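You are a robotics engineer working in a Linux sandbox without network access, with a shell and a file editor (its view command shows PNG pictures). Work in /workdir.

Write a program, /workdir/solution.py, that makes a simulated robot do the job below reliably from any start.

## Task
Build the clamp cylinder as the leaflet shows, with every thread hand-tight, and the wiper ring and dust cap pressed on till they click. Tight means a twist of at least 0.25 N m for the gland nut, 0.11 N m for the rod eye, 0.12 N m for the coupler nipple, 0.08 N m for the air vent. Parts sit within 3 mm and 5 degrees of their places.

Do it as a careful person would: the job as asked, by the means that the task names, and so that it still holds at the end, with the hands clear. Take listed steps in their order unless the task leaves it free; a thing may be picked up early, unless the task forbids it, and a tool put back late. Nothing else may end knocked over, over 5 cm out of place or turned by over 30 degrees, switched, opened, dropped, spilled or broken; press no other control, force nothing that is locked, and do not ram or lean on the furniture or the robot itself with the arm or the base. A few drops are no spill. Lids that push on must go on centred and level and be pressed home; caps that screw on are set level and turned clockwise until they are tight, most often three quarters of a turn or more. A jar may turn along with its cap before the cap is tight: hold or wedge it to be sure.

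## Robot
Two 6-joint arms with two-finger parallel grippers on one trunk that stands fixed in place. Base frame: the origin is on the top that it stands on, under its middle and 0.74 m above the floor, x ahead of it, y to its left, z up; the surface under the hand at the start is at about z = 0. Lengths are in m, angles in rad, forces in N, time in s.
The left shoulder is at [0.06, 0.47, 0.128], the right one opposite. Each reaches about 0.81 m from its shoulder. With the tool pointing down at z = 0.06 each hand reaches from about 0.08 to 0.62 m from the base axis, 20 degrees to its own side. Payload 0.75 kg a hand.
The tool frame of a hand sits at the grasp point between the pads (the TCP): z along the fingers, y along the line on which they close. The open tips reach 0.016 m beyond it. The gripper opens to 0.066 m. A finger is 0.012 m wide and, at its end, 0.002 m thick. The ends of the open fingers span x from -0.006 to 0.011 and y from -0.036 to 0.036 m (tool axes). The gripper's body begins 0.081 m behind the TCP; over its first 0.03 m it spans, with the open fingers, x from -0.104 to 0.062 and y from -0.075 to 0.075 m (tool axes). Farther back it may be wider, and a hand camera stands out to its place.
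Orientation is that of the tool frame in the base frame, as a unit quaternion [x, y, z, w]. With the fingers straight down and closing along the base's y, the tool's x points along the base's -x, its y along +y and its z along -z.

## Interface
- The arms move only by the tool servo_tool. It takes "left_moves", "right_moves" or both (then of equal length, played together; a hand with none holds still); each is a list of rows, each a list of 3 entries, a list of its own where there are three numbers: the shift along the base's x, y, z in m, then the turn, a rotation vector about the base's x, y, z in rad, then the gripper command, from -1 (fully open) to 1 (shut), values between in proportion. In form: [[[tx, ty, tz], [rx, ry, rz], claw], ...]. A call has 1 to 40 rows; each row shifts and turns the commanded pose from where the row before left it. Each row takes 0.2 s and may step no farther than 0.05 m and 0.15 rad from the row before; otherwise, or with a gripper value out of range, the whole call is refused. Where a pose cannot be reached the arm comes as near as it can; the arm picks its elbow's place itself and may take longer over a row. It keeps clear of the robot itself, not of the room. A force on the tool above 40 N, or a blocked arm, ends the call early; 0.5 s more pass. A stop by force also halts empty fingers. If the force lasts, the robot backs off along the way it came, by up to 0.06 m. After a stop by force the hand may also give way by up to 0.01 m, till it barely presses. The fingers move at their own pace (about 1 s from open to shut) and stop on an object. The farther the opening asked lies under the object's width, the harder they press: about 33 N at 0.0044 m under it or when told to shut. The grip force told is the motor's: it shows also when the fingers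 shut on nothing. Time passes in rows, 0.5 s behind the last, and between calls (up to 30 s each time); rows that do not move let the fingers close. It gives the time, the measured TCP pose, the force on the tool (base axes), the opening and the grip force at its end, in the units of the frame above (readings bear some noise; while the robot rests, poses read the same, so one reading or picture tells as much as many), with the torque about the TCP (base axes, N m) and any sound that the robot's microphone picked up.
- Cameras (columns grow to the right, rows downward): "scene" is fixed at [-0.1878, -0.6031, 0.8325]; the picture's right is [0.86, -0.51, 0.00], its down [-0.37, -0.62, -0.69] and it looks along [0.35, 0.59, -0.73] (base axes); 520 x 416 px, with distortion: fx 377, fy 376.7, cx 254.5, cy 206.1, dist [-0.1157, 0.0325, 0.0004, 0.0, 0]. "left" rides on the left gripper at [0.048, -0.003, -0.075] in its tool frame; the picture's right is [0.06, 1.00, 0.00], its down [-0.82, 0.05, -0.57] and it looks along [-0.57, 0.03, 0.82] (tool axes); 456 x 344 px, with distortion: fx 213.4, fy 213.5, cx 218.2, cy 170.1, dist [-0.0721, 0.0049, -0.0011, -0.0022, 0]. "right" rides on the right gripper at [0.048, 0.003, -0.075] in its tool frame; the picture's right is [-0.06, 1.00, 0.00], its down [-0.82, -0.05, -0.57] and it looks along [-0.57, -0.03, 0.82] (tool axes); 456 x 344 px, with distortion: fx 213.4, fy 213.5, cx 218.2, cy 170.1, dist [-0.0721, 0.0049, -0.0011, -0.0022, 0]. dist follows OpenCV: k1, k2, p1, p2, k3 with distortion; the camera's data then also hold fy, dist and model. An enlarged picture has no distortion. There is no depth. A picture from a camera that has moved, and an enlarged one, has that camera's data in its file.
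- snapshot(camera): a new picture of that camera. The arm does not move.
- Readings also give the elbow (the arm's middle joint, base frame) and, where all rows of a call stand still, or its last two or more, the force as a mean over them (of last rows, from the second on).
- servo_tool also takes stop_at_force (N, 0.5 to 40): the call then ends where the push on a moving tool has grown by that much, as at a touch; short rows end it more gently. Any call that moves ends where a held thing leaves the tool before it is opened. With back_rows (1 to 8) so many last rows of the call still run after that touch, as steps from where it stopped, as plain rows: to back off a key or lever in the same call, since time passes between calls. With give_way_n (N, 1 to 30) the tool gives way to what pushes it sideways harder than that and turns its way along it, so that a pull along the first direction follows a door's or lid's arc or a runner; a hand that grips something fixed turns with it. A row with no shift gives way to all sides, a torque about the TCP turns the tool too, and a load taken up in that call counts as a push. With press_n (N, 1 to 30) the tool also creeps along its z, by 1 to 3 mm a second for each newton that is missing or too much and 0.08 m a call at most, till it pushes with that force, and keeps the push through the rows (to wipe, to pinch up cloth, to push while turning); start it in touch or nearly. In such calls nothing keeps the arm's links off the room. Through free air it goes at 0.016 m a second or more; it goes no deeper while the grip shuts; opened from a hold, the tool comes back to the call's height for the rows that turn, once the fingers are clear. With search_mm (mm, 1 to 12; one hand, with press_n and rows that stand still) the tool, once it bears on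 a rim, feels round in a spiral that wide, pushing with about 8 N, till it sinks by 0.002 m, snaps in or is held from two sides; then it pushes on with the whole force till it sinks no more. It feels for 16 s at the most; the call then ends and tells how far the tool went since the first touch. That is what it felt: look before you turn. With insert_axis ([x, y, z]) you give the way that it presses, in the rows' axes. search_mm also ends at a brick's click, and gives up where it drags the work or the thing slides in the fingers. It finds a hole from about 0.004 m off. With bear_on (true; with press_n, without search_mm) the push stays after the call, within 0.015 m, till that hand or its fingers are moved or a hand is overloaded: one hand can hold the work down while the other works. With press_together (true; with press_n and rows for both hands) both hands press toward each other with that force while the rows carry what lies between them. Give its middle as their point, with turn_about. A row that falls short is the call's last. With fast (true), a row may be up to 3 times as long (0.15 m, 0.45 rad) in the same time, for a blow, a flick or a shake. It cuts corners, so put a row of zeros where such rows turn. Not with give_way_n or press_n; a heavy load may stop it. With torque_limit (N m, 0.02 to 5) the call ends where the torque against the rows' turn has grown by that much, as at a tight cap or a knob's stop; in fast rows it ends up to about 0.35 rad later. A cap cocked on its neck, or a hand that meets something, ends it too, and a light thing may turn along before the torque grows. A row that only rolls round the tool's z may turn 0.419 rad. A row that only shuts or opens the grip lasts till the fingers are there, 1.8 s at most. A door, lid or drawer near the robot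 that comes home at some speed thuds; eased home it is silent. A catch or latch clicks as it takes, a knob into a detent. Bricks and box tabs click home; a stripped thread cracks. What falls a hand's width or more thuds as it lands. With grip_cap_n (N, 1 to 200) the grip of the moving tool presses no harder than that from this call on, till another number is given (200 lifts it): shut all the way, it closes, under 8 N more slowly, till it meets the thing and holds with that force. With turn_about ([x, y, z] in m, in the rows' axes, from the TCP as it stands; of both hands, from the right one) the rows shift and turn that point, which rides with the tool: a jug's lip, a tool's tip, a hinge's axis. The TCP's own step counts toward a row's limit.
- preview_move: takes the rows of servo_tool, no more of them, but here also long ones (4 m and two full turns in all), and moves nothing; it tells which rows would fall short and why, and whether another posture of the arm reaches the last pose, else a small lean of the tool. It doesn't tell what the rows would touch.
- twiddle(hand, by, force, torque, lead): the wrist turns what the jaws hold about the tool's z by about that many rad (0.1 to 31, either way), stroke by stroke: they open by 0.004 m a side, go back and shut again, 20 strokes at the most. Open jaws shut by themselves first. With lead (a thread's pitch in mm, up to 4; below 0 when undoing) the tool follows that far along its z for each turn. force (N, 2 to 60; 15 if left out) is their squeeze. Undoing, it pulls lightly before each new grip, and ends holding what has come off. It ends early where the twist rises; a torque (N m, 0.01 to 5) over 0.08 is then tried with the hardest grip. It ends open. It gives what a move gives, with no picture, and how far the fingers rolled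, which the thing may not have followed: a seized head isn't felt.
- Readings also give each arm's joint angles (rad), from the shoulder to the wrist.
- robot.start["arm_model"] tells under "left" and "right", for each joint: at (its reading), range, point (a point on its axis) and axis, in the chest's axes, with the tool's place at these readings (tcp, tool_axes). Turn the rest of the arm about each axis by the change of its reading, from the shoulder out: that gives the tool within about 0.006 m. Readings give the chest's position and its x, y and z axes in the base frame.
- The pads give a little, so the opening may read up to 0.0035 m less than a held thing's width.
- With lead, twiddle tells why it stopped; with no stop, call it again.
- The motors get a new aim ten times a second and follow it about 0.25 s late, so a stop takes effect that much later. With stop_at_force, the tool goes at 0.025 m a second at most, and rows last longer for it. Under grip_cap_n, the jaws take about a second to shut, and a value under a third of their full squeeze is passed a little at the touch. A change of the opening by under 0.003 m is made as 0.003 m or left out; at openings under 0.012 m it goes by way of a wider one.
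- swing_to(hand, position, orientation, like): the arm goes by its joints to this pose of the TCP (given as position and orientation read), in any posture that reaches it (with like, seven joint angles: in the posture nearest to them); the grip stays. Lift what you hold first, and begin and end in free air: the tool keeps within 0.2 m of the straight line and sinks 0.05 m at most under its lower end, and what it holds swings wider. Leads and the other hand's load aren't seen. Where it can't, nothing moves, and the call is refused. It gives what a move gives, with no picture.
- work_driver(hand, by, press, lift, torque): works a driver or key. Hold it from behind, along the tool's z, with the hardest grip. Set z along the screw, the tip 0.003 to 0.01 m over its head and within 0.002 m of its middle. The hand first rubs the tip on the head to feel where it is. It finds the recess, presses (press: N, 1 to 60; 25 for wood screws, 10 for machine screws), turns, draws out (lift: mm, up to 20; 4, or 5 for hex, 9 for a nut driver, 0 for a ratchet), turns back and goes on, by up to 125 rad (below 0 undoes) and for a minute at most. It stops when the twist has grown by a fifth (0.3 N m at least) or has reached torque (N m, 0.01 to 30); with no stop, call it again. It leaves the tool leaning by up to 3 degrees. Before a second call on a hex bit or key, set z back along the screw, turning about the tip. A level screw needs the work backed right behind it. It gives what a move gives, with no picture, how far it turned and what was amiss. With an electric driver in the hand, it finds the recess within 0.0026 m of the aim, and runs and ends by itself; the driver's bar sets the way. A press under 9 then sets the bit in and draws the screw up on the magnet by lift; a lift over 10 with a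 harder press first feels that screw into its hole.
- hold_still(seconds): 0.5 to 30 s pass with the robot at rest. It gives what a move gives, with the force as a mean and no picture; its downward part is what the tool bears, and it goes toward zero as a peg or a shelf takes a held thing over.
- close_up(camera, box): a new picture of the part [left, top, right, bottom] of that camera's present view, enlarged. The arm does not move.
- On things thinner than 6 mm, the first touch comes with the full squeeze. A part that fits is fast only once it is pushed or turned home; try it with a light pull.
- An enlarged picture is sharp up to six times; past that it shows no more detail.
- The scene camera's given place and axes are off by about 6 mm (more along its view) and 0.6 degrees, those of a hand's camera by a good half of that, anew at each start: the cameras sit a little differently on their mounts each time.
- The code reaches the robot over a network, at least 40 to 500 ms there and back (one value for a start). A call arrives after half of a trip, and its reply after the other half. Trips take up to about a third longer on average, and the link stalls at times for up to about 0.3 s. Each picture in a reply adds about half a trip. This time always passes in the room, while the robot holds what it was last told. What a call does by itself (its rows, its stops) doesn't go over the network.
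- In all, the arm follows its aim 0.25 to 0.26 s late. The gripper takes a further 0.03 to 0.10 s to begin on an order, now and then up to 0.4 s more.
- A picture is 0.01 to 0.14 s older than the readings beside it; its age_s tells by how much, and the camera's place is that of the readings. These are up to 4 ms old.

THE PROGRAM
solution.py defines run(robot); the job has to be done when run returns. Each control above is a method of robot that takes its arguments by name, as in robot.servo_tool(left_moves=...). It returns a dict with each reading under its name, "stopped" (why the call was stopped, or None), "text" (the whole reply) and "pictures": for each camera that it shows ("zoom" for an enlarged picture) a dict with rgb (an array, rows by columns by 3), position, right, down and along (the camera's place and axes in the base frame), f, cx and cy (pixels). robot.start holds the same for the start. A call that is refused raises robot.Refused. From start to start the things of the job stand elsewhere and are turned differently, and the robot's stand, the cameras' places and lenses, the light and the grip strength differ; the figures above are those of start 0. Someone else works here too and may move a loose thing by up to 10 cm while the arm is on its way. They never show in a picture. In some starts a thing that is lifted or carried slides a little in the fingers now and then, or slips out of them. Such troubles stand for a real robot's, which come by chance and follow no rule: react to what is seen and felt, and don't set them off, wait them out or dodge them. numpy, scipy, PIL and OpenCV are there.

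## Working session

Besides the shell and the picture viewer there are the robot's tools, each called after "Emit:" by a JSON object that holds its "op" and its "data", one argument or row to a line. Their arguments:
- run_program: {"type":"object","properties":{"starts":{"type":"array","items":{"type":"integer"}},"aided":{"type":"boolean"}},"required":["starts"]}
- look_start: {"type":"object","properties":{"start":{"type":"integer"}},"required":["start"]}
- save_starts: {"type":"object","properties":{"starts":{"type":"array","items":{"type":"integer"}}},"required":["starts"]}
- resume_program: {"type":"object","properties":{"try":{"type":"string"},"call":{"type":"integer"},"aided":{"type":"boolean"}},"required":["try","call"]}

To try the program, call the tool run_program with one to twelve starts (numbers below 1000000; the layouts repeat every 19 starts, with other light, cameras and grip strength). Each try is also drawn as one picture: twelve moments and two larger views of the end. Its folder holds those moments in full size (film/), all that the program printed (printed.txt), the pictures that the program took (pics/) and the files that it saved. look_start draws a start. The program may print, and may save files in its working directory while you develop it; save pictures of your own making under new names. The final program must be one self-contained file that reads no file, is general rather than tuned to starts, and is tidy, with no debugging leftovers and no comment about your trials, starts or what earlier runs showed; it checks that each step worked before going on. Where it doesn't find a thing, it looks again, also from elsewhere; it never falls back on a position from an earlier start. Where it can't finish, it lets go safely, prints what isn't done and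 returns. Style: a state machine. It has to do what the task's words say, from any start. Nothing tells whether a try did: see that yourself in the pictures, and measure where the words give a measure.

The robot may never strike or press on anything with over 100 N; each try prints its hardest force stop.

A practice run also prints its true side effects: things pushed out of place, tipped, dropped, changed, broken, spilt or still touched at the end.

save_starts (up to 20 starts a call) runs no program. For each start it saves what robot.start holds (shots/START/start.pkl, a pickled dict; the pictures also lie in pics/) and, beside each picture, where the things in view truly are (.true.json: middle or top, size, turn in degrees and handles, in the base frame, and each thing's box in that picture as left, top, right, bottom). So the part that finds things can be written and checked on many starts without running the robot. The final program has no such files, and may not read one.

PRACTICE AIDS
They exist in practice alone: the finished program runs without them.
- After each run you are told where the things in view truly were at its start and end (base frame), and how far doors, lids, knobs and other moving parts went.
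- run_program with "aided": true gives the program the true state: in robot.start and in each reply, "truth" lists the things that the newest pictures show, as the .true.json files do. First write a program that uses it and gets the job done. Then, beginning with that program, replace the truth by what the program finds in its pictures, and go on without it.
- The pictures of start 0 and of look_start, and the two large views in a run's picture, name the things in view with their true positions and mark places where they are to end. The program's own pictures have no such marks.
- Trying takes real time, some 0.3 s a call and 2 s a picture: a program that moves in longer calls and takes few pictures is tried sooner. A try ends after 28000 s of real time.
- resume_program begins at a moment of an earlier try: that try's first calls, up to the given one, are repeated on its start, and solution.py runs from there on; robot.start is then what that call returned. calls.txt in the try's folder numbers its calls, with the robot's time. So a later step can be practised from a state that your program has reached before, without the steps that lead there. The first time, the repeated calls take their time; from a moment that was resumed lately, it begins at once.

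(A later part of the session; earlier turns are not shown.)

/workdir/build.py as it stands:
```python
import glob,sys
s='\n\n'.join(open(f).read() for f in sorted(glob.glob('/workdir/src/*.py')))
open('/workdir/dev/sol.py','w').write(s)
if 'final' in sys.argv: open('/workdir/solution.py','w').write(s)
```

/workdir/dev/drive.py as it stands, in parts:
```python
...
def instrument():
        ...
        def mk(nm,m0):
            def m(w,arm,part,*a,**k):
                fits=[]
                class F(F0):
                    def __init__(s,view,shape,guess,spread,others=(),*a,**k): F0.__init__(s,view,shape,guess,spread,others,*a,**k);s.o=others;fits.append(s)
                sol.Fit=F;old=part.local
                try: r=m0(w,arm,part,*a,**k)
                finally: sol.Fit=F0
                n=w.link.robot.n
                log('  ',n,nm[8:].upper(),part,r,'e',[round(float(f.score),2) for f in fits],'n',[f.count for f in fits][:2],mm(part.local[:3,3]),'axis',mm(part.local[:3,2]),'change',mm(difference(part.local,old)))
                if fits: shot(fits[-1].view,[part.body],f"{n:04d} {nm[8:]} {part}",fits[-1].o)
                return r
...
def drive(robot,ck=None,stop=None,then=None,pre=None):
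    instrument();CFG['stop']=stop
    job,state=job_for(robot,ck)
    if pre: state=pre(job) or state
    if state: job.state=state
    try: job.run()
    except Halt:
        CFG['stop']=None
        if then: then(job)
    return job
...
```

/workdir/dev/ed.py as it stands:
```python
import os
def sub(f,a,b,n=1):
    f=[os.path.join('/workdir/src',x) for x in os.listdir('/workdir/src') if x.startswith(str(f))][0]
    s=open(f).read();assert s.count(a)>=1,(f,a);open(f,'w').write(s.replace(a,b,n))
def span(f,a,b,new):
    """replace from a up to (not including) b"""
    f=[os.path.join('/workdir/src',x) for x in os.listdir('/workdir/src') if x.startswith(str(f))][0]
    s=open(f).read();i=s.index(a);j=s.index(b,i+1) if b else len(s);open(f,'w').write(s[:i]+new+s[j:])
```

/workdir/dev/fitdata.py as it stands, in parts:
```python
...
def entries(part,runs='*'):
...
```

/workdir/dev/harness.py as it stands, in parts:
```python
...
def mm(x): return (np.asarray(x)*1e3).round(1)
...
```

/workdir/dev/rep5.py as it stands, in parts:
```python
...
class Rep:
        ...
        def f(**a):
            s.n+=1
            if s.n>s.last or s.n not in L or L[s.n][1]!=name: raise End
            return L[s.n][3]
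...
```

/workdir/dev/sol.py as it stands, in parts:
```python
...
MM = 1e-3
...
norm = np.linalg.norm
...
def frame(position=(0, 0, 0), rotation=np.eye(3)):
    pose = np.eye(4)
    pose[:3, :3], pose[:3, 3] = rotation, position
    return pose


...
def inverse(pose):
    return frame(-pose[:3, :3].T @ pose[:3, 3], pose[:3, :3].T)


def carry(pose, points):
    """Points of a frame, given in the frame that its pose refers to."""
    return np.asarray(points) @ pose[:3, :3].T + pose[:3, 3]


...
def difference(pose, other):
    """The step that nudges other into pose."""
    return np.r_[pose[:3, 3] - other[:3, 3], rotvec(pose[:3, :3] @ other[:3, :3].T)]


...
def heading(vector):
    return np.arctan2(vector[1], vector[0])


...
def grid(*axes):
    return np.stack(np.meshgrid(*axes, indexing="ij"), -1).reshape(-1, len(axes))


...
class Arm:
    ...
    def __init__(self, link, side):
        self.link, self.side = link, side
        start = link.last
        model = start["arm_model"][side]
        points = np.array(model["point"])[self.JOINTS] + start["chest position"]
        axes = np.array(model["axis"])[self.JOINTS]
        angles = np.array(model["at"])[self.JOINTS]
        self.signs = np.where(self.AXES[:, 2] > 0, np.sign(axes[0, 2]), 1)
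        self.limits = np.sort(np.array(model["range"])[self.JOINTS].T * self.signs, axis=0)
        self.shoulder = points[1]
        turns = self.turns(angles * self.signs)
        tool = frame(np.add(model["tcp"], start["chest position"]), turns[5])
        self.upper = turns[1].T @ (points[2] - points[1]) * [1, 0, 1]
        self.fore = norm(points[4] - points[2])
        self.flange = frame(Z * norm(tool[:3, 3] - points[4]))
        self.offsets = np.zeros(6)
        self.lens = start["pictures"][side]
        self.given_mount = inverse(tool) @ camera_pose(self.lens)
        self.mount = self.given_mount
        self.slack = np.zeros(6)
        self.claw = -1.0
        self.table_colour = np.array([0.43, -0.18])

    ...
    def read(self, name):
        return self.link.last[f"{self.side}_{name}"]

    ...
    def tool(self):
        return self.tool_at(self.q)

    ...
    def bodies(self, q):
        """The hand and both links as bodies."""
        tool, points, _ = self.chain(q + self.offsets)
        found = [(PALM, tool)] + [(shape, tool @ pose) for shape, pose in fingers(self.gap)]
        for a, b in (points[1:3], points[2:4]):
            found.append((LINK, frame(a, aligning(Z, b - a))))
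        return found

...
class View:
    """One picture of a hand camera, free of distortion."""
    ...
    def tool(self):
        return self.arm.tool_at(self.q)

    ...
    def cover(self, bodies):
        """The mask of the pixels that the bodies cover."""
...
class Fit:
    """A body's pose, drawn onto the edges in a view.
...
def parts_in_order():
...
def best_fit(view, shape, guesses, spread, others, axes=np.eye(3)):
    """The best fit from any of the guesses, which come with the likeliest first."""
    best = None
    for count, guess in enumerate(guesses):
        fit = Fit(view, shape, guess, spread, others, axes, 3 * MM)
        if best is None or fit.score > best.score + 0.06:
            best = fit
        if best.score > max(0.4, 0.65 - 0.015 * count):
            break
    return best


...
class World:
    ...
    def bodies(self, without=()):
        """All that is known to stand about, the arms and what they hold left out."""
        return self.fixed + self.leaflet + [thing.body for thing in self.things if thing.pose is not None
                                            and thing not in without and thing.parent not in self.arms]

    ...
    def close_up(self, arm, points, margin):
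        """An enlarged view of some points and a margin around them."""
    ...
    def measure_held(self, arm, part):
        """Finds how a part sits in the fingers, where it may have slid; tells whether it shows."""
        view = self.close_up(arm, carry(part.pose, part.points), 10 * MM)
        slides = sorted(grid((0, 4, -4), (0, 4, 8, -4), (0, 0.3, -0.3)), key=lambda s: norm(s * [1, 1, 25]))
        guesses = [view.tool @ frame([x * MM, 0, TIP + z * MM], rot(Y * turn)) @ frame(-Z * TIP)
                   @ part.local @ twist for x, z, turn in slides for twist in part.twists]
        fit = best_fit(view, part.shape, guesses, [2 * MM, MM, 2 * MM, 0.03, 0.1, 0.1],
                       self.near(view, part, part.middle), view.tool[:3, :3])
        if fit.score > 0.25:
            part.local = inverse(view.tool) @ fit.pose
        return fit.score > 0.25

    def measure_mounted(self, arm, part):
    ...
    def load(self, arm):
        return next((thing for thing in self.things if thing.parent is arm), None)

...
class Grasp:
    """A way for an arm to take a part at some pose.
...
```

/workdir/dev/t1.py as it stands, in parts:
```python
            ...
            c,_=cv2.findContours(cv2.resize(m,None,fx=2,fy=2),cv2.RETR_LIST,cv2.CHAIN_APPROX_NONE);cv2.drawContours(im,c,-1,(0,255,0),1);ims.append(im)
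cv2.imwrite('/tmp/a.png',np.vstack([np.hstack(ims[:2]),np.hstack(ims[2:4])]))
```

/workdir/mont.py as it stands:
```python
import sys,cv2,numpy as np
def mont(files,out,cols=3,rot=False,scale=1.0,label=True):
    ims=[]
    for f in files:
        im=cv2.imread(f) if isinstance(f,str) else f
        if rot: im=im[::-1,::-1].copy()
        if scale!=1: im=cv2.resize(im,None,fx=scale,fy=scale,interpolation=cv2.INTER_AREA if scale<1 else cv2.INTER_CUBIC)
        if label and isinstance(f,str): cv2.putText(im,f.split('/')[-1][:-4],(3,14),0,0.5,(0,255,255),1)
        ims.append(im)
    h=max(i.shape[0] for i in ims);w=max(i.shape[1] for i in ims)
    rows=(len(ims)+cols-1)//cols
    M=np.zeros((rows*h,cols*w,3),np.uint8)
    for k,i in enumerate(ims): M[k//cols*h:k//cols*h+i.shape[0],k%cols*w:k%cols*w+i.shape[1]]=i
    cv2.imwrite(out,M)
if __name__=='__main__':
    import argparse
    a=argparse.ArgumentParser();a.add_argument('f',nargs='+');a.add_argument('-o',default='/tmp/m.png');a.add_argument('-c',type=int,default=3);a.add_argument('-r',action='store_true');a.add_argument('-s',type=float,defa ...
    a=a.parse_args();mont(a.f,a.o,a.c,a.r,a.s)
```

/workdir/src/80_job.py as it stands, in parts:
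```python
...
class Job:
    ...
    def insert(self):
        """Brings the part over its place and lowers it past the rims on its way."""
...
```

```bash
cd /workdir; n=$(grep -n "^ *507 t886" runs/061_start2006/dbg.txt | head -1 | cut -d: -f1); tail -n +$n runs/061_start2006/dbg.txt | grep -v "stop tube\|rod eye\|gland nut\|wiper" | sed -E 's/ +/ /g' | cut -c1-125 | sed -n '12,62p'; cat dev/rep5.py | head -30; grep -l fits.pkl dev/*.py
```

```text
 zoom 525 piston rod q0.50 e0.23 n130 [ 187.8 -148.5 14.5] 
 zoom 526 piston rod q0.35 e0.09 n90 [528.9 402.6 14.4] 
 zoom 527 piston rod q0.75 e0.31 n110 [ 437.1 -137.3 14.5] 
 528 t931 servo l 11 [314.9 213.5 309.2] F 5 -6 4 Tz -0.12 roll -1.522 gap 33.6 0 
 zoom 530 piston rod q0.57 e0.27 n154 [ 41.8 -89.6 14.3] 
 531 t936 servo l 7 [366.5 156.9 312. ] F -5 6 -6 Tz 0.07 roll -2.04 gap 33.6 0 
 zoom 533 piston rod q0.70 e0.34 n104 [ 370.8 -207.8 14.2] 
 zoom 534 piston rod q0.58 e0.29 n110 [ 501.1 -212.1 14.3] 
 zoom 535 piston rod q0.60 e0.23 n100 [417.6 381. 14.4] 
 536 t942 servo l 6 [373.5 281.6 307.5] F 4 -4 2 Tz 0.11 roll -2.543 gap 33.6 0 
 zoom 538 piston rod q0.69 e0.35 n105 [277.1 -63.7 14.3] 
 zoom 539 piston rod q1.12 e0.58 n71 [504.1 373.6 14.5] 
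 540 t951 servo l 22 [368.6 160.1 315.2] F -6 7 -7 Tz -0.03 roll -0.038 gap 33.6 0 
 zoom 542 piston rod q0.03 e0.30 n92 [147.3 -82.4 79.7] 
 543 t956 servo l 11 [369.2 151.5 311.1] F 3 -3 3 Tz -0.05 roll 1.023 gap 33.6 0 
 zoom 545 piston rod q0.86 e0.42 n143 [ 437.2 -129.2 14.4] 
 zoom 546 piston rod q0.85 e0.39 n95 [402.6 363.2 14.4] 
 547 t961 servo l 6 [437.5 242.8 306.1] F 3 -2 1 Tz 0.06 roll 0.506 gap 33.6 0 
 549 t966 servo l 18 [260.3 270.7 310.4] F 3 -2 4 Tz -0.03 roll 2.433 gap 33.6 0 
 plan left yaw 4.29 lean 0.8 turn 0.0 ease -1.67 gap 63.6 mounts False cpu 44.4
== pick piston rod call 550 t966 [429.8 345.6 21.4] tilt 95.0
 551 t977 servo l 40 [500.1 375.7 290.4] F -1 2 8 Tz 0.53 roll -1.778 gap 63.5 0 
 552 t978 servo l 7 [499.8 378.7 186.4] F -4 0 -3 Tz -0.01 roll -2.084 gap 63.5 0 stopped in row 6 (left hand): the force on 
!! TROUBLE pick stopped in row 6 (left hand): the force on the tool passed its limit at 40 N (the readings are from after the
== recover piston rod call 552 t978 [429.8 345.6 21.4] tilt 95.0
 553 t980 servo l 2 [499.8 378.7 186.6] F -3 -0 -4 Tz 0.0 roll -2.084 gap 63.5 0 
 554 t982 servo l 6 [498.9 379. 216.8] F -6 1 -5 Tz 0.1 roll -2.009 gap 63.5 0 
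== choose piston rod call 554 t982 [429.8 345.6 21.4] tilt 95.0
 plan left yaw 4.29 lean 0.8 turn 0.0 ease -2.17 gap 63.6 mounts False cpu 0.4
== pick piston rod call 554 t982 [429.8 345.6 21.4] tilt 95.0
 555 t983 servo l 7 [501.6 378. 199.8] F -0 -0 -2 Tz 0.03 roll -2.093 gap 63.5 0 stopped in row 5 (left hand): the force on t
!! TROUBLE pick stopped in row 5 (left hand): the force on the tool passed its limit at 40 N (the readings are from after the
== recover piston rod call 555 t983 [429.8 345.6 21.4] tilt 95.0
 556 t984 servo l 2 [501.5 378. 199.8] F -4 -0 -2 Tz 0.0 roll -2.093 gap 63.5 0 
 557 t986 servo l 6 [501.7 378.4 229.2] F -5 0 -4 Tz 0.06 roll -2.023 gap 63.5 0 
== choose piston rod call 557 t986 [429.8 345.6 21.4] tilt 95.0
 plan left yaw 4.29 lean 0.8 turn 0.0 ease -2.67 gap 63.6 mounts False cpu 0.4
== pick piston rod call 557 t986 [429.8 345.6 21.4] tilt 95.0
 558 t988 servo l 7 [502.2 379.1 201.6] F -1 0 1 Tz 0.13 roll -2.115 gap 63.5 0 stopped in row 5 (left hand): the force on th
!! TROUBLE pick stopped in row 5 (left hand): the force on the tool passed its limit at 44 N (the readings are from after the
== recover piston rod call 558 t988 [429.8 345.6 21.4] tilt 95.0
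 559 t990 servo l 2 [502.3 379. 201.5] F -0 0 1 Tz 0.01 roll -2.115 gap 63.5 0 
 560 t991 servo l 6 [501.7 379.4 227.6] F -3 0 -4 Tz 0.0 roll -2.051 gap 63.5 0 
== choose piston rod call 560 t991 [429.8 345.6 21.4] tilt 95.0
 plan left yaw 4.29 lean 0.8 turn 0.0 ease -3.17 gap 63.6 mounts False cpu 0.4
== pick piston rod call 560 t991 [429.8 345.6 21.4] tilt 95.0
 561 t993 servo l 7 [501.7 379.7 210.1] F -2 -1 -2 Tz -0.03 roll -2.087 gap 63.5 0 stopped in row 4 (left hand): the force on
!! TROUBLE pick stopped in row 4 (left hand): the force on the tool passed its limit at 40 N (the readings are from after the
== recover piston rod call 561 t993 [429.8 345.6 21.4] tilt 95.0
 562 t994 servo l 2 [501.7 379.8 210.1] F -2 0 -2 Tz 0.01 roll -2.087 gap 63.5 0 
 563 t996 servo l 6 [502.4 380. 242.3] F -10 -0 -3 Tz 0.04 roll -2.016 gap 63.5 0 
"""offline: replay logged replies from checkpoints: rep5.py RUN CK[:ncalls] ..."""
import sys,os;sys.path.insert(0,'/workdir/dev')
import drive as D,harness,sol
from harness import load
run=sys.argv[1];L={e[0]:e for e in load('/workdir/runs/'+run)}
class End(Exception): pass
class Rep:
    class Refused(Exception): pass
    def __init__(s,n,last): s.n,s.last,s.start=n,last,{}
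    def __getattr__(s,name):
        def f(**a):
            s.n+=1
            if s.n>s.last or s.n not in L or L[s.n][1]!=name: raise End
            return L[s.n][3]
        return f
os.makedirs('/tmp/rep5',exist_ok=True);os.chdir('/tmp/rep5');harness._log=sys.stdout
D.instrument()
for a in sys.argv[2:]:
    n,k=(list(map(int,a.split(':')))+[3])[:2]
    job,state=D.job_for(Rep(n,n+k),f'{run}/{n}')
    try: job.run(state)
    except End: pass
dev/fitdata.py
dev/harness.py
```

```bash
cd /workdir/dev; cat > t51.py <<'E'
import sys,pickle,glob,cv2,numpy as np
from harness import load
import sol;from sol import *
run=sys.argv[1];L={e[0]:e for e in load('/workdir/runs/'+run)}
n,job,nm=pickle.load(open(sorted(glob.glob(f'/workdir/runs/{run}/ck_{int(sys.argv[2]):04d}*'))[0],'rb'));w=job.world
print('leaflet',w.leaflet[0][1][:3,3],np.degrees(heading(w.leaflet[0][1][:3,0])))
ims=[]
for k in map(int,sys.argv[3:]):
    e=L[k];w.link.last.update(e[3]);arm=[a for a in w.arms if a.side==e[2]['camera']][0]
    v=View(list(e[3]['pictures'].values())[0],arm);im=v.rgb[:,:,::-1].copy()
    for b in w.bodies():
        cs,_=cv2.findContours(v.cover([b]),0,1);cv2.drawContours(im,cs,-1,(0,255,0),1)
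    cv2.putText(im,str(k),(4,14),0,.5,(255,255,0),1);ims.append(im)
while len(ims)%3: ims.append(0*im)
cv2.imwrite('/tmp/a.png',np.vstack([np.hstack(ims[i:i+3]) for i in range(0,len(ims),3)]))
E
python3 t51.py 061_start2006 476 537 539 545 480 491 496
```

```text
leaflet [0.452 0.126 0.   ] -86.0Traceback (most recent call last):
  File "/workdir/dev/t51.py", line 15, in <module>
    cv2.imwrite('/tmp/a.png',np.vstack([np.hstack(ims[i:i+3]) for i in range(0,len(ims),3)]))
                                        ~~~~~~~~~^^^^^^^^^^^^
    return _nx.concatenate(arrs, 1, dtype=dtype, casting=casting)
           ~~~~~~~~~~~~~~~^^^^^^^^^^^^^^^^^^^^^^^^^^^^^^^^^^^^^^^
ValueError: all the input array dimensions except for the concatenation axis must match exactly, but along dimension 0, the array at index 0 has size 344 and the array at index 1 has size 347
```

View /tmp/a.png

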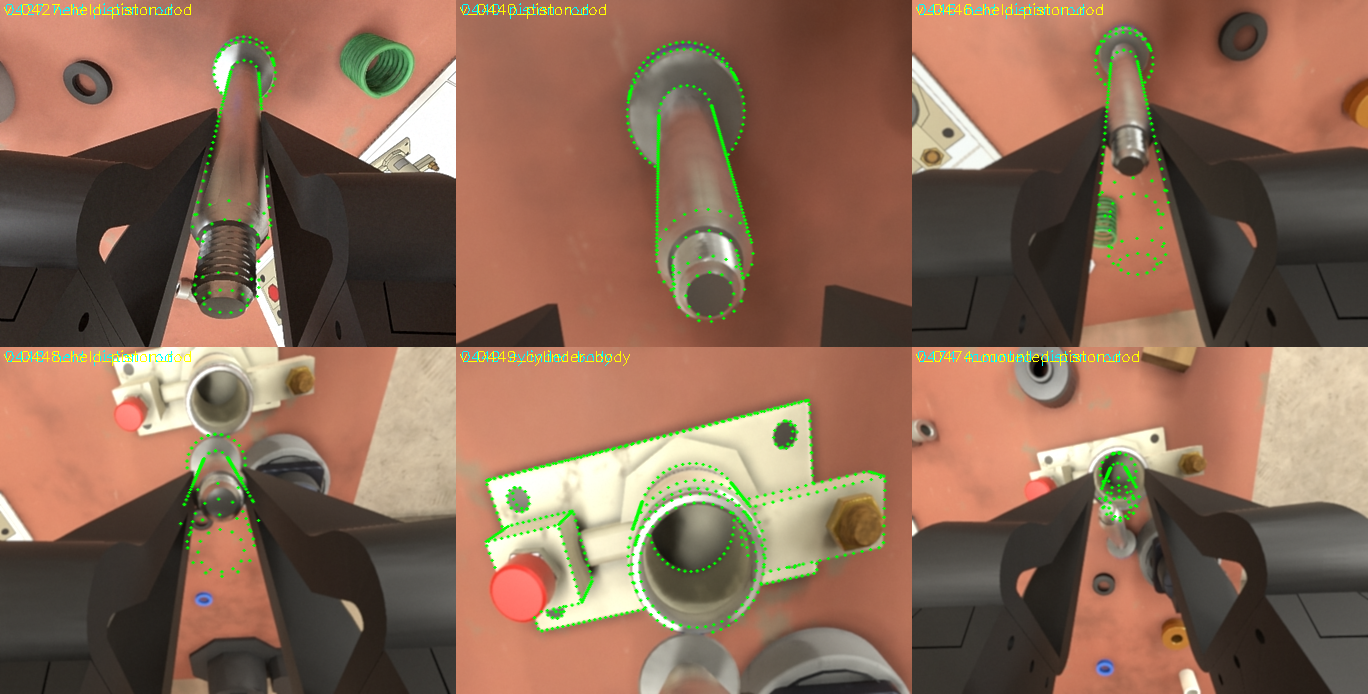

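```bash
cd /workdir/dev; sed -i 's/ims.append(im)$/ims.append(cv2.resize(im,(456,344)))/' t51.py; python3 t51.py 061_start2006 476 537 539 545 480 491 496
```

```text
leaflet [0.452 0.126 0.   ] -86.0
```

View /tmp/a.png

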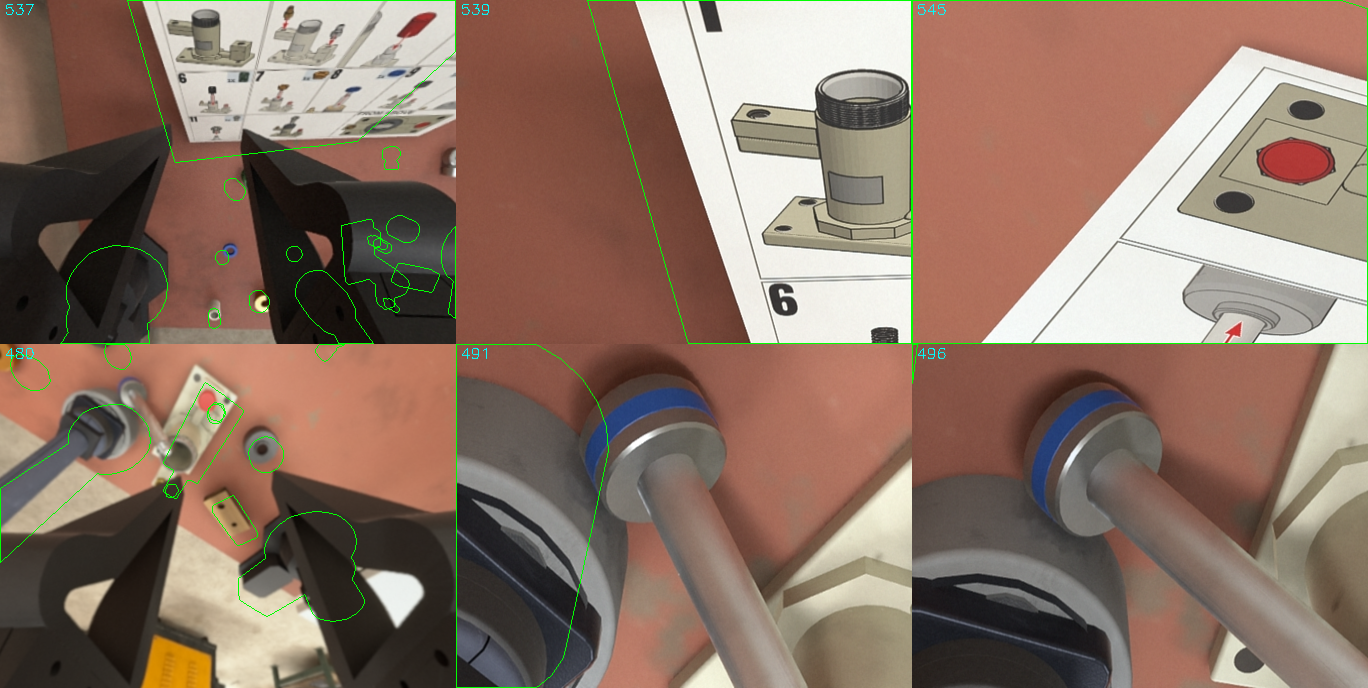

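```bash
cd /workdir
python3 - <<'E'
import sys; sys.path.insert(0,'dev')
from ed import *
sub(65,'''        """Finds how a part sits in the fingers, where it may have slid; tells whether it shows."""
        view = self.close_up(arm, carry(part.pose, part.points), 10 * MM)
        slides = sorted(grid((0, 4, -4), (0, 4, 8, -4), (0, 0.3, -0.3)), key=lambda s: norm(s * [1, 1, 25]))
''','''        """Finds how a part sits in the fingers, where it may have slid; tells how well it shows."""
        view = self.close_up(arm, carry(part.pose, part.points), 10 * MM)
        most = max(12, part.size[2] / MM / 3)
        slides = sorted(grid((0, 4, -4), np.arange(-4, most, 4), (0, 0.3, -0.3, 0.6, -0.6)),
                        key=lambda slide: norm(slide * [1, 12 / most, 25]))
''')
sub(65,'''            part.local = inverse(view.tool) @ fit.pose
        return fit.score > 0.25
''','''            part.local = inverse(view.tool) @ fit.pose
        return fit.score
''')
sub(60,"max(0.4, 0.65 - 0.015 * count)","max(0.53, 0.65 - 0.01 * count)")
s=open('dev/rep5.py').read().replace("try: job.run(state)","job.state=state\n    try: job.run()");open('dev/rep5.py','w').write(s)
s=open('dev/drive.py').read().replace("part,r,'e',[round(float(f.score),2) for f in fits]","part,bool(r>.25),'e',sorted([round(float(f.score),2) for f in fits])[::-1][:4]").replace("'change',mm(difference(part.local,old)))","'change',mm(difference(part.local,old)),'of',len(fits))");open('dev/drive.py','w').write(s)
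E
python3 build.py; cd dev; time python3 rep5.py 061_start2006 437:11 | grep HELD | sed -E 's/ +/ /g'; ls ../runs/053_start95 | grep -E "ck_06[34]|log"; python3 rep5.py 053_start95 $(ls ../runs/053_start95 | grep -E "ck_06[34].*choose" | tail -1 | cut -c5-7):14 | grep HELD| sed -E 's/ +/ /g'; python3 /workdir/mont.py /tmp/rep5/v_044[68]_held* /workdir/runs/053_start95/v_0648* /tmp/rep5/v_0648*held* -c 4 -s 0.75 -o /tmp/a.png
```

```text
 446 HELD piston rod True e [0.53, 0.53, 0.52, 0.51] n [149, 147] [ 3.6 0.4 133.4] axis [ -0.4 -2.8 -1000. ] change [ 2.4 0.5 29.2 -4.1 3.5 0. ] of 29
 448 HELD piston rod True e [0.55, 0.17, 0.14, 0.14] n [142, 144] [-36.2 -0.3 128.1] axis [ 325.5 1.7 -945.5] change [ -39.8 -0.6 -5.3 3.4 -331.9 7.6] of 28
ck_0632_fasten_cap.pkl
ck_0640_choose_rod.pkl
ck_0648_insert_rod.pkl
real	0m3.956s
user	0m5.909s
sys	0m0.062s
Traceback (most recent call last):
  File "/workdir/dev/rep5.py", line 5, in <module>
    run=sys.argv[1];L={e[0]:e for e in load('/workdir/runs/'+run)}
                                       ~~~~^^^^^^^^^^^^^^^^^^^^^^
  File "/workdir/dev/harness.py", line 17, in load
    f=open(d+'/log.pkl','rb');out=[]
FileNotFoundError: [Errno 2] No such file or directory: '/workdir/runs/053_start95/log.pkl'
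[ WARN:0@0.019] global loadsave.cpp:275 findDecoder imread_('/tmp/rep5/v_0648*held*'): can't open/read file: check file path/integrity
Traceback (most recent call last):
  File "/workdir/mont.py", line 18, in <module>
    a=a.parse_args();mont(a.f,a.o,a.c,a.r,a.s)
                     ~~~~^^^^^^^^^^^^^^^^^^^^^
  File "/workdir/mont.py", line 7, in mont
    if scale!=1: im=cv2.resize(im,None,fx=scale,fy=scale,interpolation=cv2.INTER_AREA if scale<1 else cv2.INTER_CUBIC)
                    ~~~~~~~~~~^^^^^^^^^^^^^^^^^^^^^^^^^^^^^^^^^^^^^^^^^^^^^^^^^^^^^^^^^^^^^^^^^^^^^^^^^^^^^^^^^^^^^^^^
cv2.error: OpenCV(4.12.0) /io/opencv/modules/imgproc/src/resize.cpp:4208: error: (-215:Assertion failed) !ssize.empty() in function 'resize'
```

View /tmp/a.png

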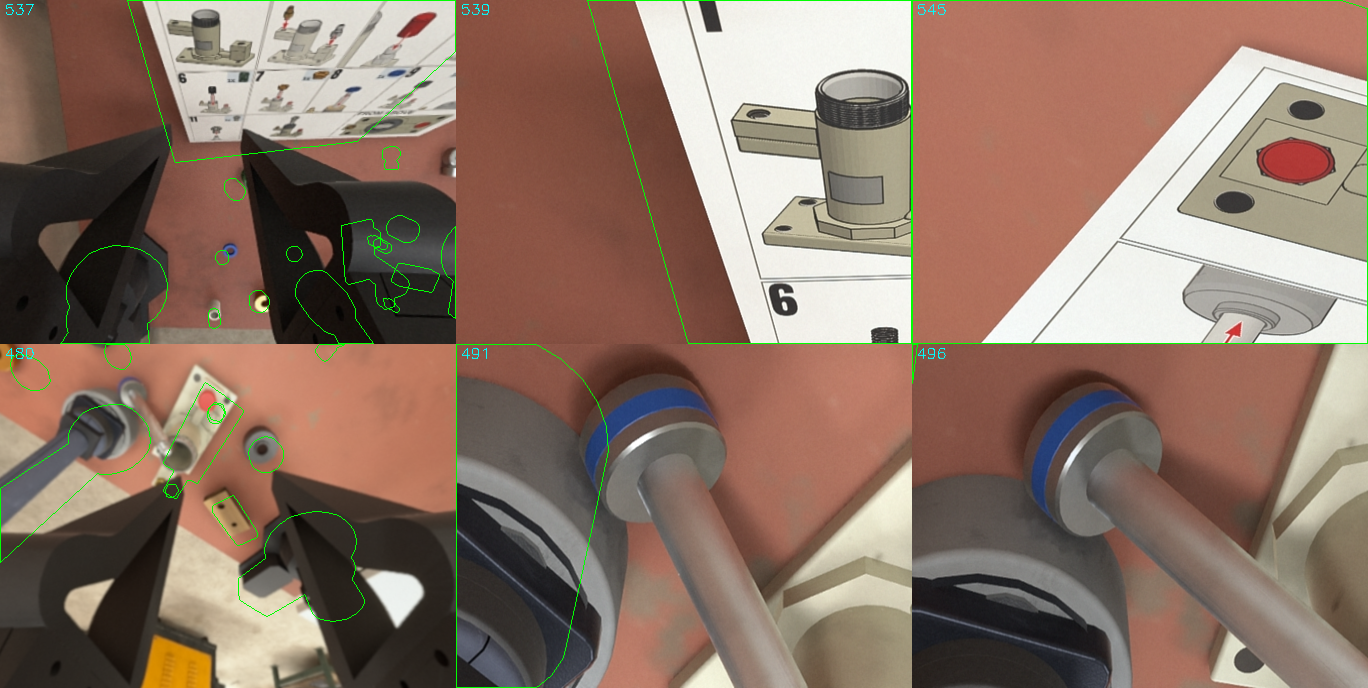

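```bash
python3 /workdir/mont.py /tmp/rep5/v_044[68]_held* /workdir/runs/053_start95/v_0648* -c 3 -s 0.85 -o /tmp/b.png; grep -A14 " 648 HELD" /workdir/runs/053_start95/dbg.txt | sed -E 's/ +/ /g' | cut -c1-200 | head -8; cat /workdir/dev/fitdata.py
```

```text
 648 HELD piston rod True e [0.41, 0.42, 0.37, 0.43, 0.22, 0.51, 0.37, 0.23, 0.17, 0.17, 0.16] n [141, 140] [ 7.1 0.3 109.5] axis [ -4.4 -2.4 -1000. ] change [ 3.6 0.3 4.8 -2.7 2.1 0.1]
== insert piston rod call 648 t1212 [267.6 229.8 28.6] tilt 1.3
 649 t1216 servo l 10 [156.3 78.6 238.1] F -2 6 -7 Tz 0.02 roll 0.052 gap 17.5 30 
 650 HELD piston rod True e [0.52, 0.58, 0.45, 0.4, 0.47, 0.38, 0.36, 0.48, 0.43, 0.27] n [150, 148] [ 8. 0.6 110. ] axis [ -11.6 -4.7 -999.9] change [ 0.9 0.3 0.5 -2.3 7.2 0.3]
 zoom 651 cylinder body q1.01 e0.68 n437 [144.9 90.2 56.9] [ 0.1 0.1 0.4 -1.3 3.4 1.2]
 652 t1219 servo l 3 [155.3 78.3 236.1] F 2 -3 7 Tz -0.03 roll 0.052 gap 17.5 29 
 653 t1220 servo l 3 [154.6 78.5 236. ] F 1 -0 12 Tz -0.05 roll 0.061 gap 17.5 30 
 lower to 116.0 False [ -2.6 1.6 124.3]
import pickle,glob,cv2,numpy as np,sol,os
from sol import *
import harness
class V(View):
    tool=pose=None
    def __init__(s,e,rgb):
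        s.rgb=rgb;s.f=e['f'];s.middle=e['middle'];s.size=np.array(rgb.shape[1::-1]);s.tool=e['tool'];s.pose=e['cam'];s.gap=e['gap']
        s.tones=cv2.GaussianBlur(np.sqrt(rgb.astype(np.float32)/255),(0,0),0.8);s.slopes={};s.tints={}
        logs=np.log(cv2.GaussianBlur(rgb.astype(np.float32),(0,0),0.8)+4);s.colour=(logs[...,::2]-logs[...,1:2]-e['table']).astype(np.float32)
def entries(part,runs='*'):
    out=[]
    for p in sorted(glob.glob(f'/workdir/runs/{runs}/fits.pkl')):
        f=open(p,'rb');L=None;d=os.path.dirname(p);old=int(d.split('/')[-1][:3])<=42
        while 1:
            try: e=pickle.load(f)
            except EOFError: break
            if not e['name'].endswith(part): continue
            e['run']=d.split('/')[-1];e['kind']=e['name'].split()[1] if e['name'].split()[1] in('held','mounted') else 'table'
            if e['kind']=='mounted' and old:
                if L is None: L={x[0]:x for x in harness.load(d)}
                pic=L[int(e['name'][:4])][3]['pictures']['zoom'];e['f']=pic['f'];e['middle']=np.array([pic['cx'],pic['cy']]);rgb=pic['rgb']
                e['others']=[(k,P) for k,P in e['others'] if k!=part]+[('cylinder body',None)]
            else: rgb=cv2.imdecode(e['jpg'],1)
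            e['view']=V(e,rgb);e['bodies']=[(SHAPES[k],P) for k,P in e['others'] if k and P is not None]
            out.append(e)
    return out
def draw(es,shape,poses,out,cols=5,sc=.7):
    ims=[]
    for e,P in zip(es,poses):
        im=e['view'].rgb[:,:,::-1].copy()
        for u in e['view'].outline(shape,P,e['bodies'])[1]: cv2.circle(im,tuple(np.round(u*16).astype(int)),16,(0,255,0),-1,cv2.LINE_AA,4)
        im=cv2.resize(im,(456,344));cv2.putText(im,e['run'][9:]+' '+e['name'][:9]+f" {e.get('score',0):.2f}",(4,16),0,.6,(255,255,0),2);ims.append(im)
    while len(ims)%cols: ims.append(ims[0]*0)
    cv2.imwrite(out,cv2.resize(np.vstack([np.hstack(ims[i:i+cols]) for i in range(0,len(ims),cols)]),None,fx=sc,fy=sc,interpolation=cv2.INTER_AREA))
SP={'table':[5*MM,5*MM,MM,.01,.01,.15],'held':[2*MM,2*MM,2*MM,.06,.06,.06],'mounted':[MM,MM,3*MM,.02,.02,.2]}
def refit(es,shape,keep=False):
    r=[]
    for e in es:
        f=Fit(e['view'],shape,e['pose'],SP[e['kind']],e['bodies'],reach=1.5*MM);r.append(f)
        if keep: e['pose']=f.pose;e['score']=f.score
    return r
def optimise(es,make,p,step=.4,rounds=4):
    def val(p):
        try: return np.mean([f.score for f in refit(es,make(**p))])
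        except Exception as x: return -1
    p=dict(p);refit(es,make(**p),True);best=val(p);print('start',round(best,3))
    for r in range(rounds):
        for k in p:
            for s in(step,-step):
                ok=0
                while 1:
                    q=dict(p);q[k]=round(p[k]+s,2);v=val(q)
                    if v>best+.0015: best,p,ok=v,q,1
                    else: break
                if ok: break
        refit(es,make(**p),True);best=val(p);print(round(best,3),p,flush=True);step=max(step*.6,.15)
    return p
```

View /tmp/b.png

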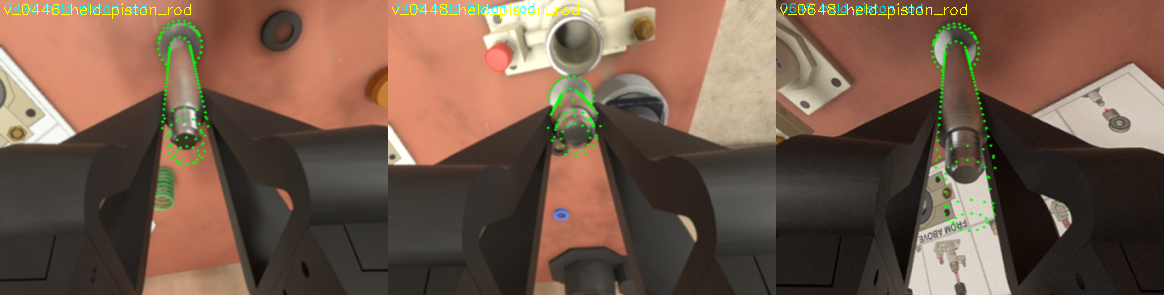

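```bash
cd /workdir/dev; cat > t52.py <<'E'
from fitdata import *
es=[e for e in entries('piston rod','0[56]*') if e['kind']=='held']
part=parts_in_order()[3];L0=Grasp(None,part,np.eye(4),0).local;marg=[]
for e in es:
    v=e['view'];loc=inverse(v.tool)@e['pose']
    if loc[2,2]>-.98: continue
    fs=[Fit(v,part.shape,v.tool@frame(Z*z*MM)@L0,[2*MM,MM,2*MM,.03,.1,.1],e['bodies'],v.tool[:3,:3],3*MM) for z in np.arange(-4,53,4)]
    s=np.array([f.score for f in fs]);zz=np.array([((inverse(v.tool)@f.pose)[2,3]-L0[2,3])/MM for f in fs]);b=s.argmax()
    far=abs(zz-zz[b])>5;marg.append((s[b],s[b]-s[far].max(),s[b]-s[1],zz[b],zz[1]))
    if abs(zz[b])>3.5 or s[b]<.55: print(e['run'],e['name'][:4],' '.join(f'{z:.0f}:{x:.2f}' for z,x in zip(zz,s)))
print(len(marg));print(np.percentile(marg,[0,5,50,95,100],axis=0).round(2))
E
python3 t52.py
```

```text
051_start68 0461 -5:0.60 -0:0.54 4:0.62 7:0.57 11:0.55 15:0.51 20:0.46 23:0.50 26:0.50 31:0.38 36:0.35 40:0.28 45:0.24 48:0.21 52:0.20
051_start68 0463 -4:0.51 -1:0.52 4:0.50 8:0.51 11:0.47 16:0.47 20:0.42 24:0.42 27:0.40 32:0.39 36:0.32 40:0.34 44:0.37 48:0.31 53:0.26
051_start70 0294 -4:0.48 -1:0.53 3:0.47 7:0.49 11:0.46 16:0.45 19:0.47 23:0.52 27:0.46 32:0.40 36:0.38 39:0.34 43:0.34 48:0.27 51:0.27
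051_start71 0344 -4:0.38 -0:0.47 3:0.43 9:0.38 13:0.37 16:0.30 21:0.32 24:0.32 28:0.29 33:0.28 36:0.27 41:0.28 44:0.27 48:0.24 53:0.24
053_start94 0554 -3:0.53 1:0.53 4:0.50 8:0.47 12:0.43 16:0.35 20:0.39 24:0.38 28:0.36 32:0.35 36:0.33 40:0.31 44:0.26 48:0.29 52:0.27
053_start94 0572 -5:0.62 -1:0.53 3:0.52 8:0.45 12:0.45 15:0.43 20:0.45 24:0.42 29:0.32 32:0.31 36:0.25 39:0.23 44:0.18 48:0.15 52:0.13
053_start94 0574 -4:0.57 -1:0.51 3:0.39 8:0.42 13:0.40 15:0.41 19:0.39 24:0.34 28:0.34 33:0.37 37:0.37 40:0.36 44:0.33 48:0.30 52:0.30
053_start95 0648 -5:0.34 -1:0.39 3:0.44 7:0.45 10:0.50 14:0.57 17:0.68 22:0.53 26:0.51 30:0.54 34:0.48 37:0.50 43:0.40 46:0.40 51:0.38
053_start95 0650 -6:0.45 -2:0.42 3:0.46 6:0.51 11:0.52 15:0.53 17:0.68 21:0.60 25:0.55 29:0.60 34:0.54 37:0.52 43:0.49 46:0.47 51:0.37
054_start92 0621 -4:0.53 -0:0.53 4:0.48 8:0.44 11:0.43 15:0.40 19:0.39 24:0.39 28:0.34 32:0.24 36:0.23 40:0.22 44:0.21 48:0.18 52:0.18
054_start92 0623 -5:0.50 -0:0.47 4:0.43 8:0.44 11:0.45 16:0.41 19:0.40 24:0.42 29:0.44 33:0.44 36:0.41 40:0.41 44:0.45 49:0.41 52:0.40
060_start110 0382 -3:0.44 -0:0.54 4:0.43 8:0.41 12:0.35 16:0.37 20:0.35 25:0.29 28:0.26 32:0.21 37:0.17 41:0.17 44:0.17 48:0.12 52:0.10
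060_start113 0314 -5:0.28 -1:0.34 2:0.41 7:0.42 10:0.42 15:0.40 19:0.47 23:0.51 28:0.45 31:0.55 35:0.47 40:0.46 42:0.48 47:0.39 51:0.38
060_start115 0347 -4:0.47 -1:0.55 4:0.57 7:0.71 11:0.59 15:0.56 18:0.57 23:0.46 27:0.47 31:0.45 35:0.43 39:0.41 44:0.37 48:0.27 52:0.26
060_start115 0349 -5:0.53 -0:0.55 3:0.57 7:0.72 9:0.60 14:0.56 18:0.58 23:0.51 26:0.52 31:0.49 35:0.47 39:0.45 44:0.36 48:0.33 52:0.29
060_start118 0396 -4:0.69 -0:0.58 3:0.55 8:0.48 11:0.44 15:0.39 20:0.39 23:0.39 28:0.36 32:0.32 36:0.28 40:0.24 44:0.21 48:0.19 53:0.18
060_start118 0398 -4:0.62 0:0.49 3:0.47 9:0.37 12:0.34 16:0.32 20:0.33 23:0.34 29:0.32 33:0.34 36:0.37 41:0.37 44:0.40 49:0.39 53:0.40
061_start2001 0361 -3:0.53 1:0.52 4:0.51 8:0.55 12:0.43 16:0.41 20:0.45 25:0.44 28:0.48 32:0.43 37:0.33 40:0.34 44:0.34 48:0.33 52:0.33
061_start2002 0358 -4:0.46 -1:0.54 3:0.50 8:0.50 11:0.50 14:0.46 19:0.44 24:0.41 28:0.40 33:0.39 35:0.39 40:0.38 44:0.31 47:0.29 53:0.26
061_start2003 0276 -3:0.52 -1:0.53 4:0.48 8:0.42 12:0.38 16:0.40 21:0.37 25:0.38 29:0.40 33:0.40 36:0.38 40:0.39 44:0.37 48:0.44 52:0.42
061_start2006 0446 -4:0.41 1:0.39 4:0.40 9:0.43 12:0.48 17:0.45 19:0.44 24:0.48 29:0.51 32:0.51 36:0.65 39:0.48 43:0.53 46:0.52 52:0.51
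061_start2007 0312 -4:0.52 -0:0.52 3:0.49 7:0.48 11:0.38 15:0.37 19:0.38 24:0.36 27:0.36 33:0.33 36:0.30 40:0.31 44:0.37 49:0.35 52:0.34
061_start2008 0356 -4:0.51 0:0.55 4:0.48 9:0.38 13:0.40 17:0.36 21:0.43 25:0.39 28:0.36 33:0.35 37:0.37 41:0.37 44:0.37 48:0.35 52:0.34
061_start2010 0361 -4:0.48 -1:0.47 5:0.47 8:0.47 11:0.40 15:0.38 19:0.43 25:0.37 29:0.37 33:0.20 36:0.21 40:0.16 45:0.13 48:0.12 52:0.10
82
[[ 0.47  0.    0.   -5.21 -2.14]
 [ 0.52  0.02  0.   -4.19 -1.35]
 [ 0.62  0.12  0.   -0.4  -0.31]
 [ 0.7   0.18  0.17  7.53  0.77]
 [ 0.72  0.22  0.29 36.02  1.16]]
```

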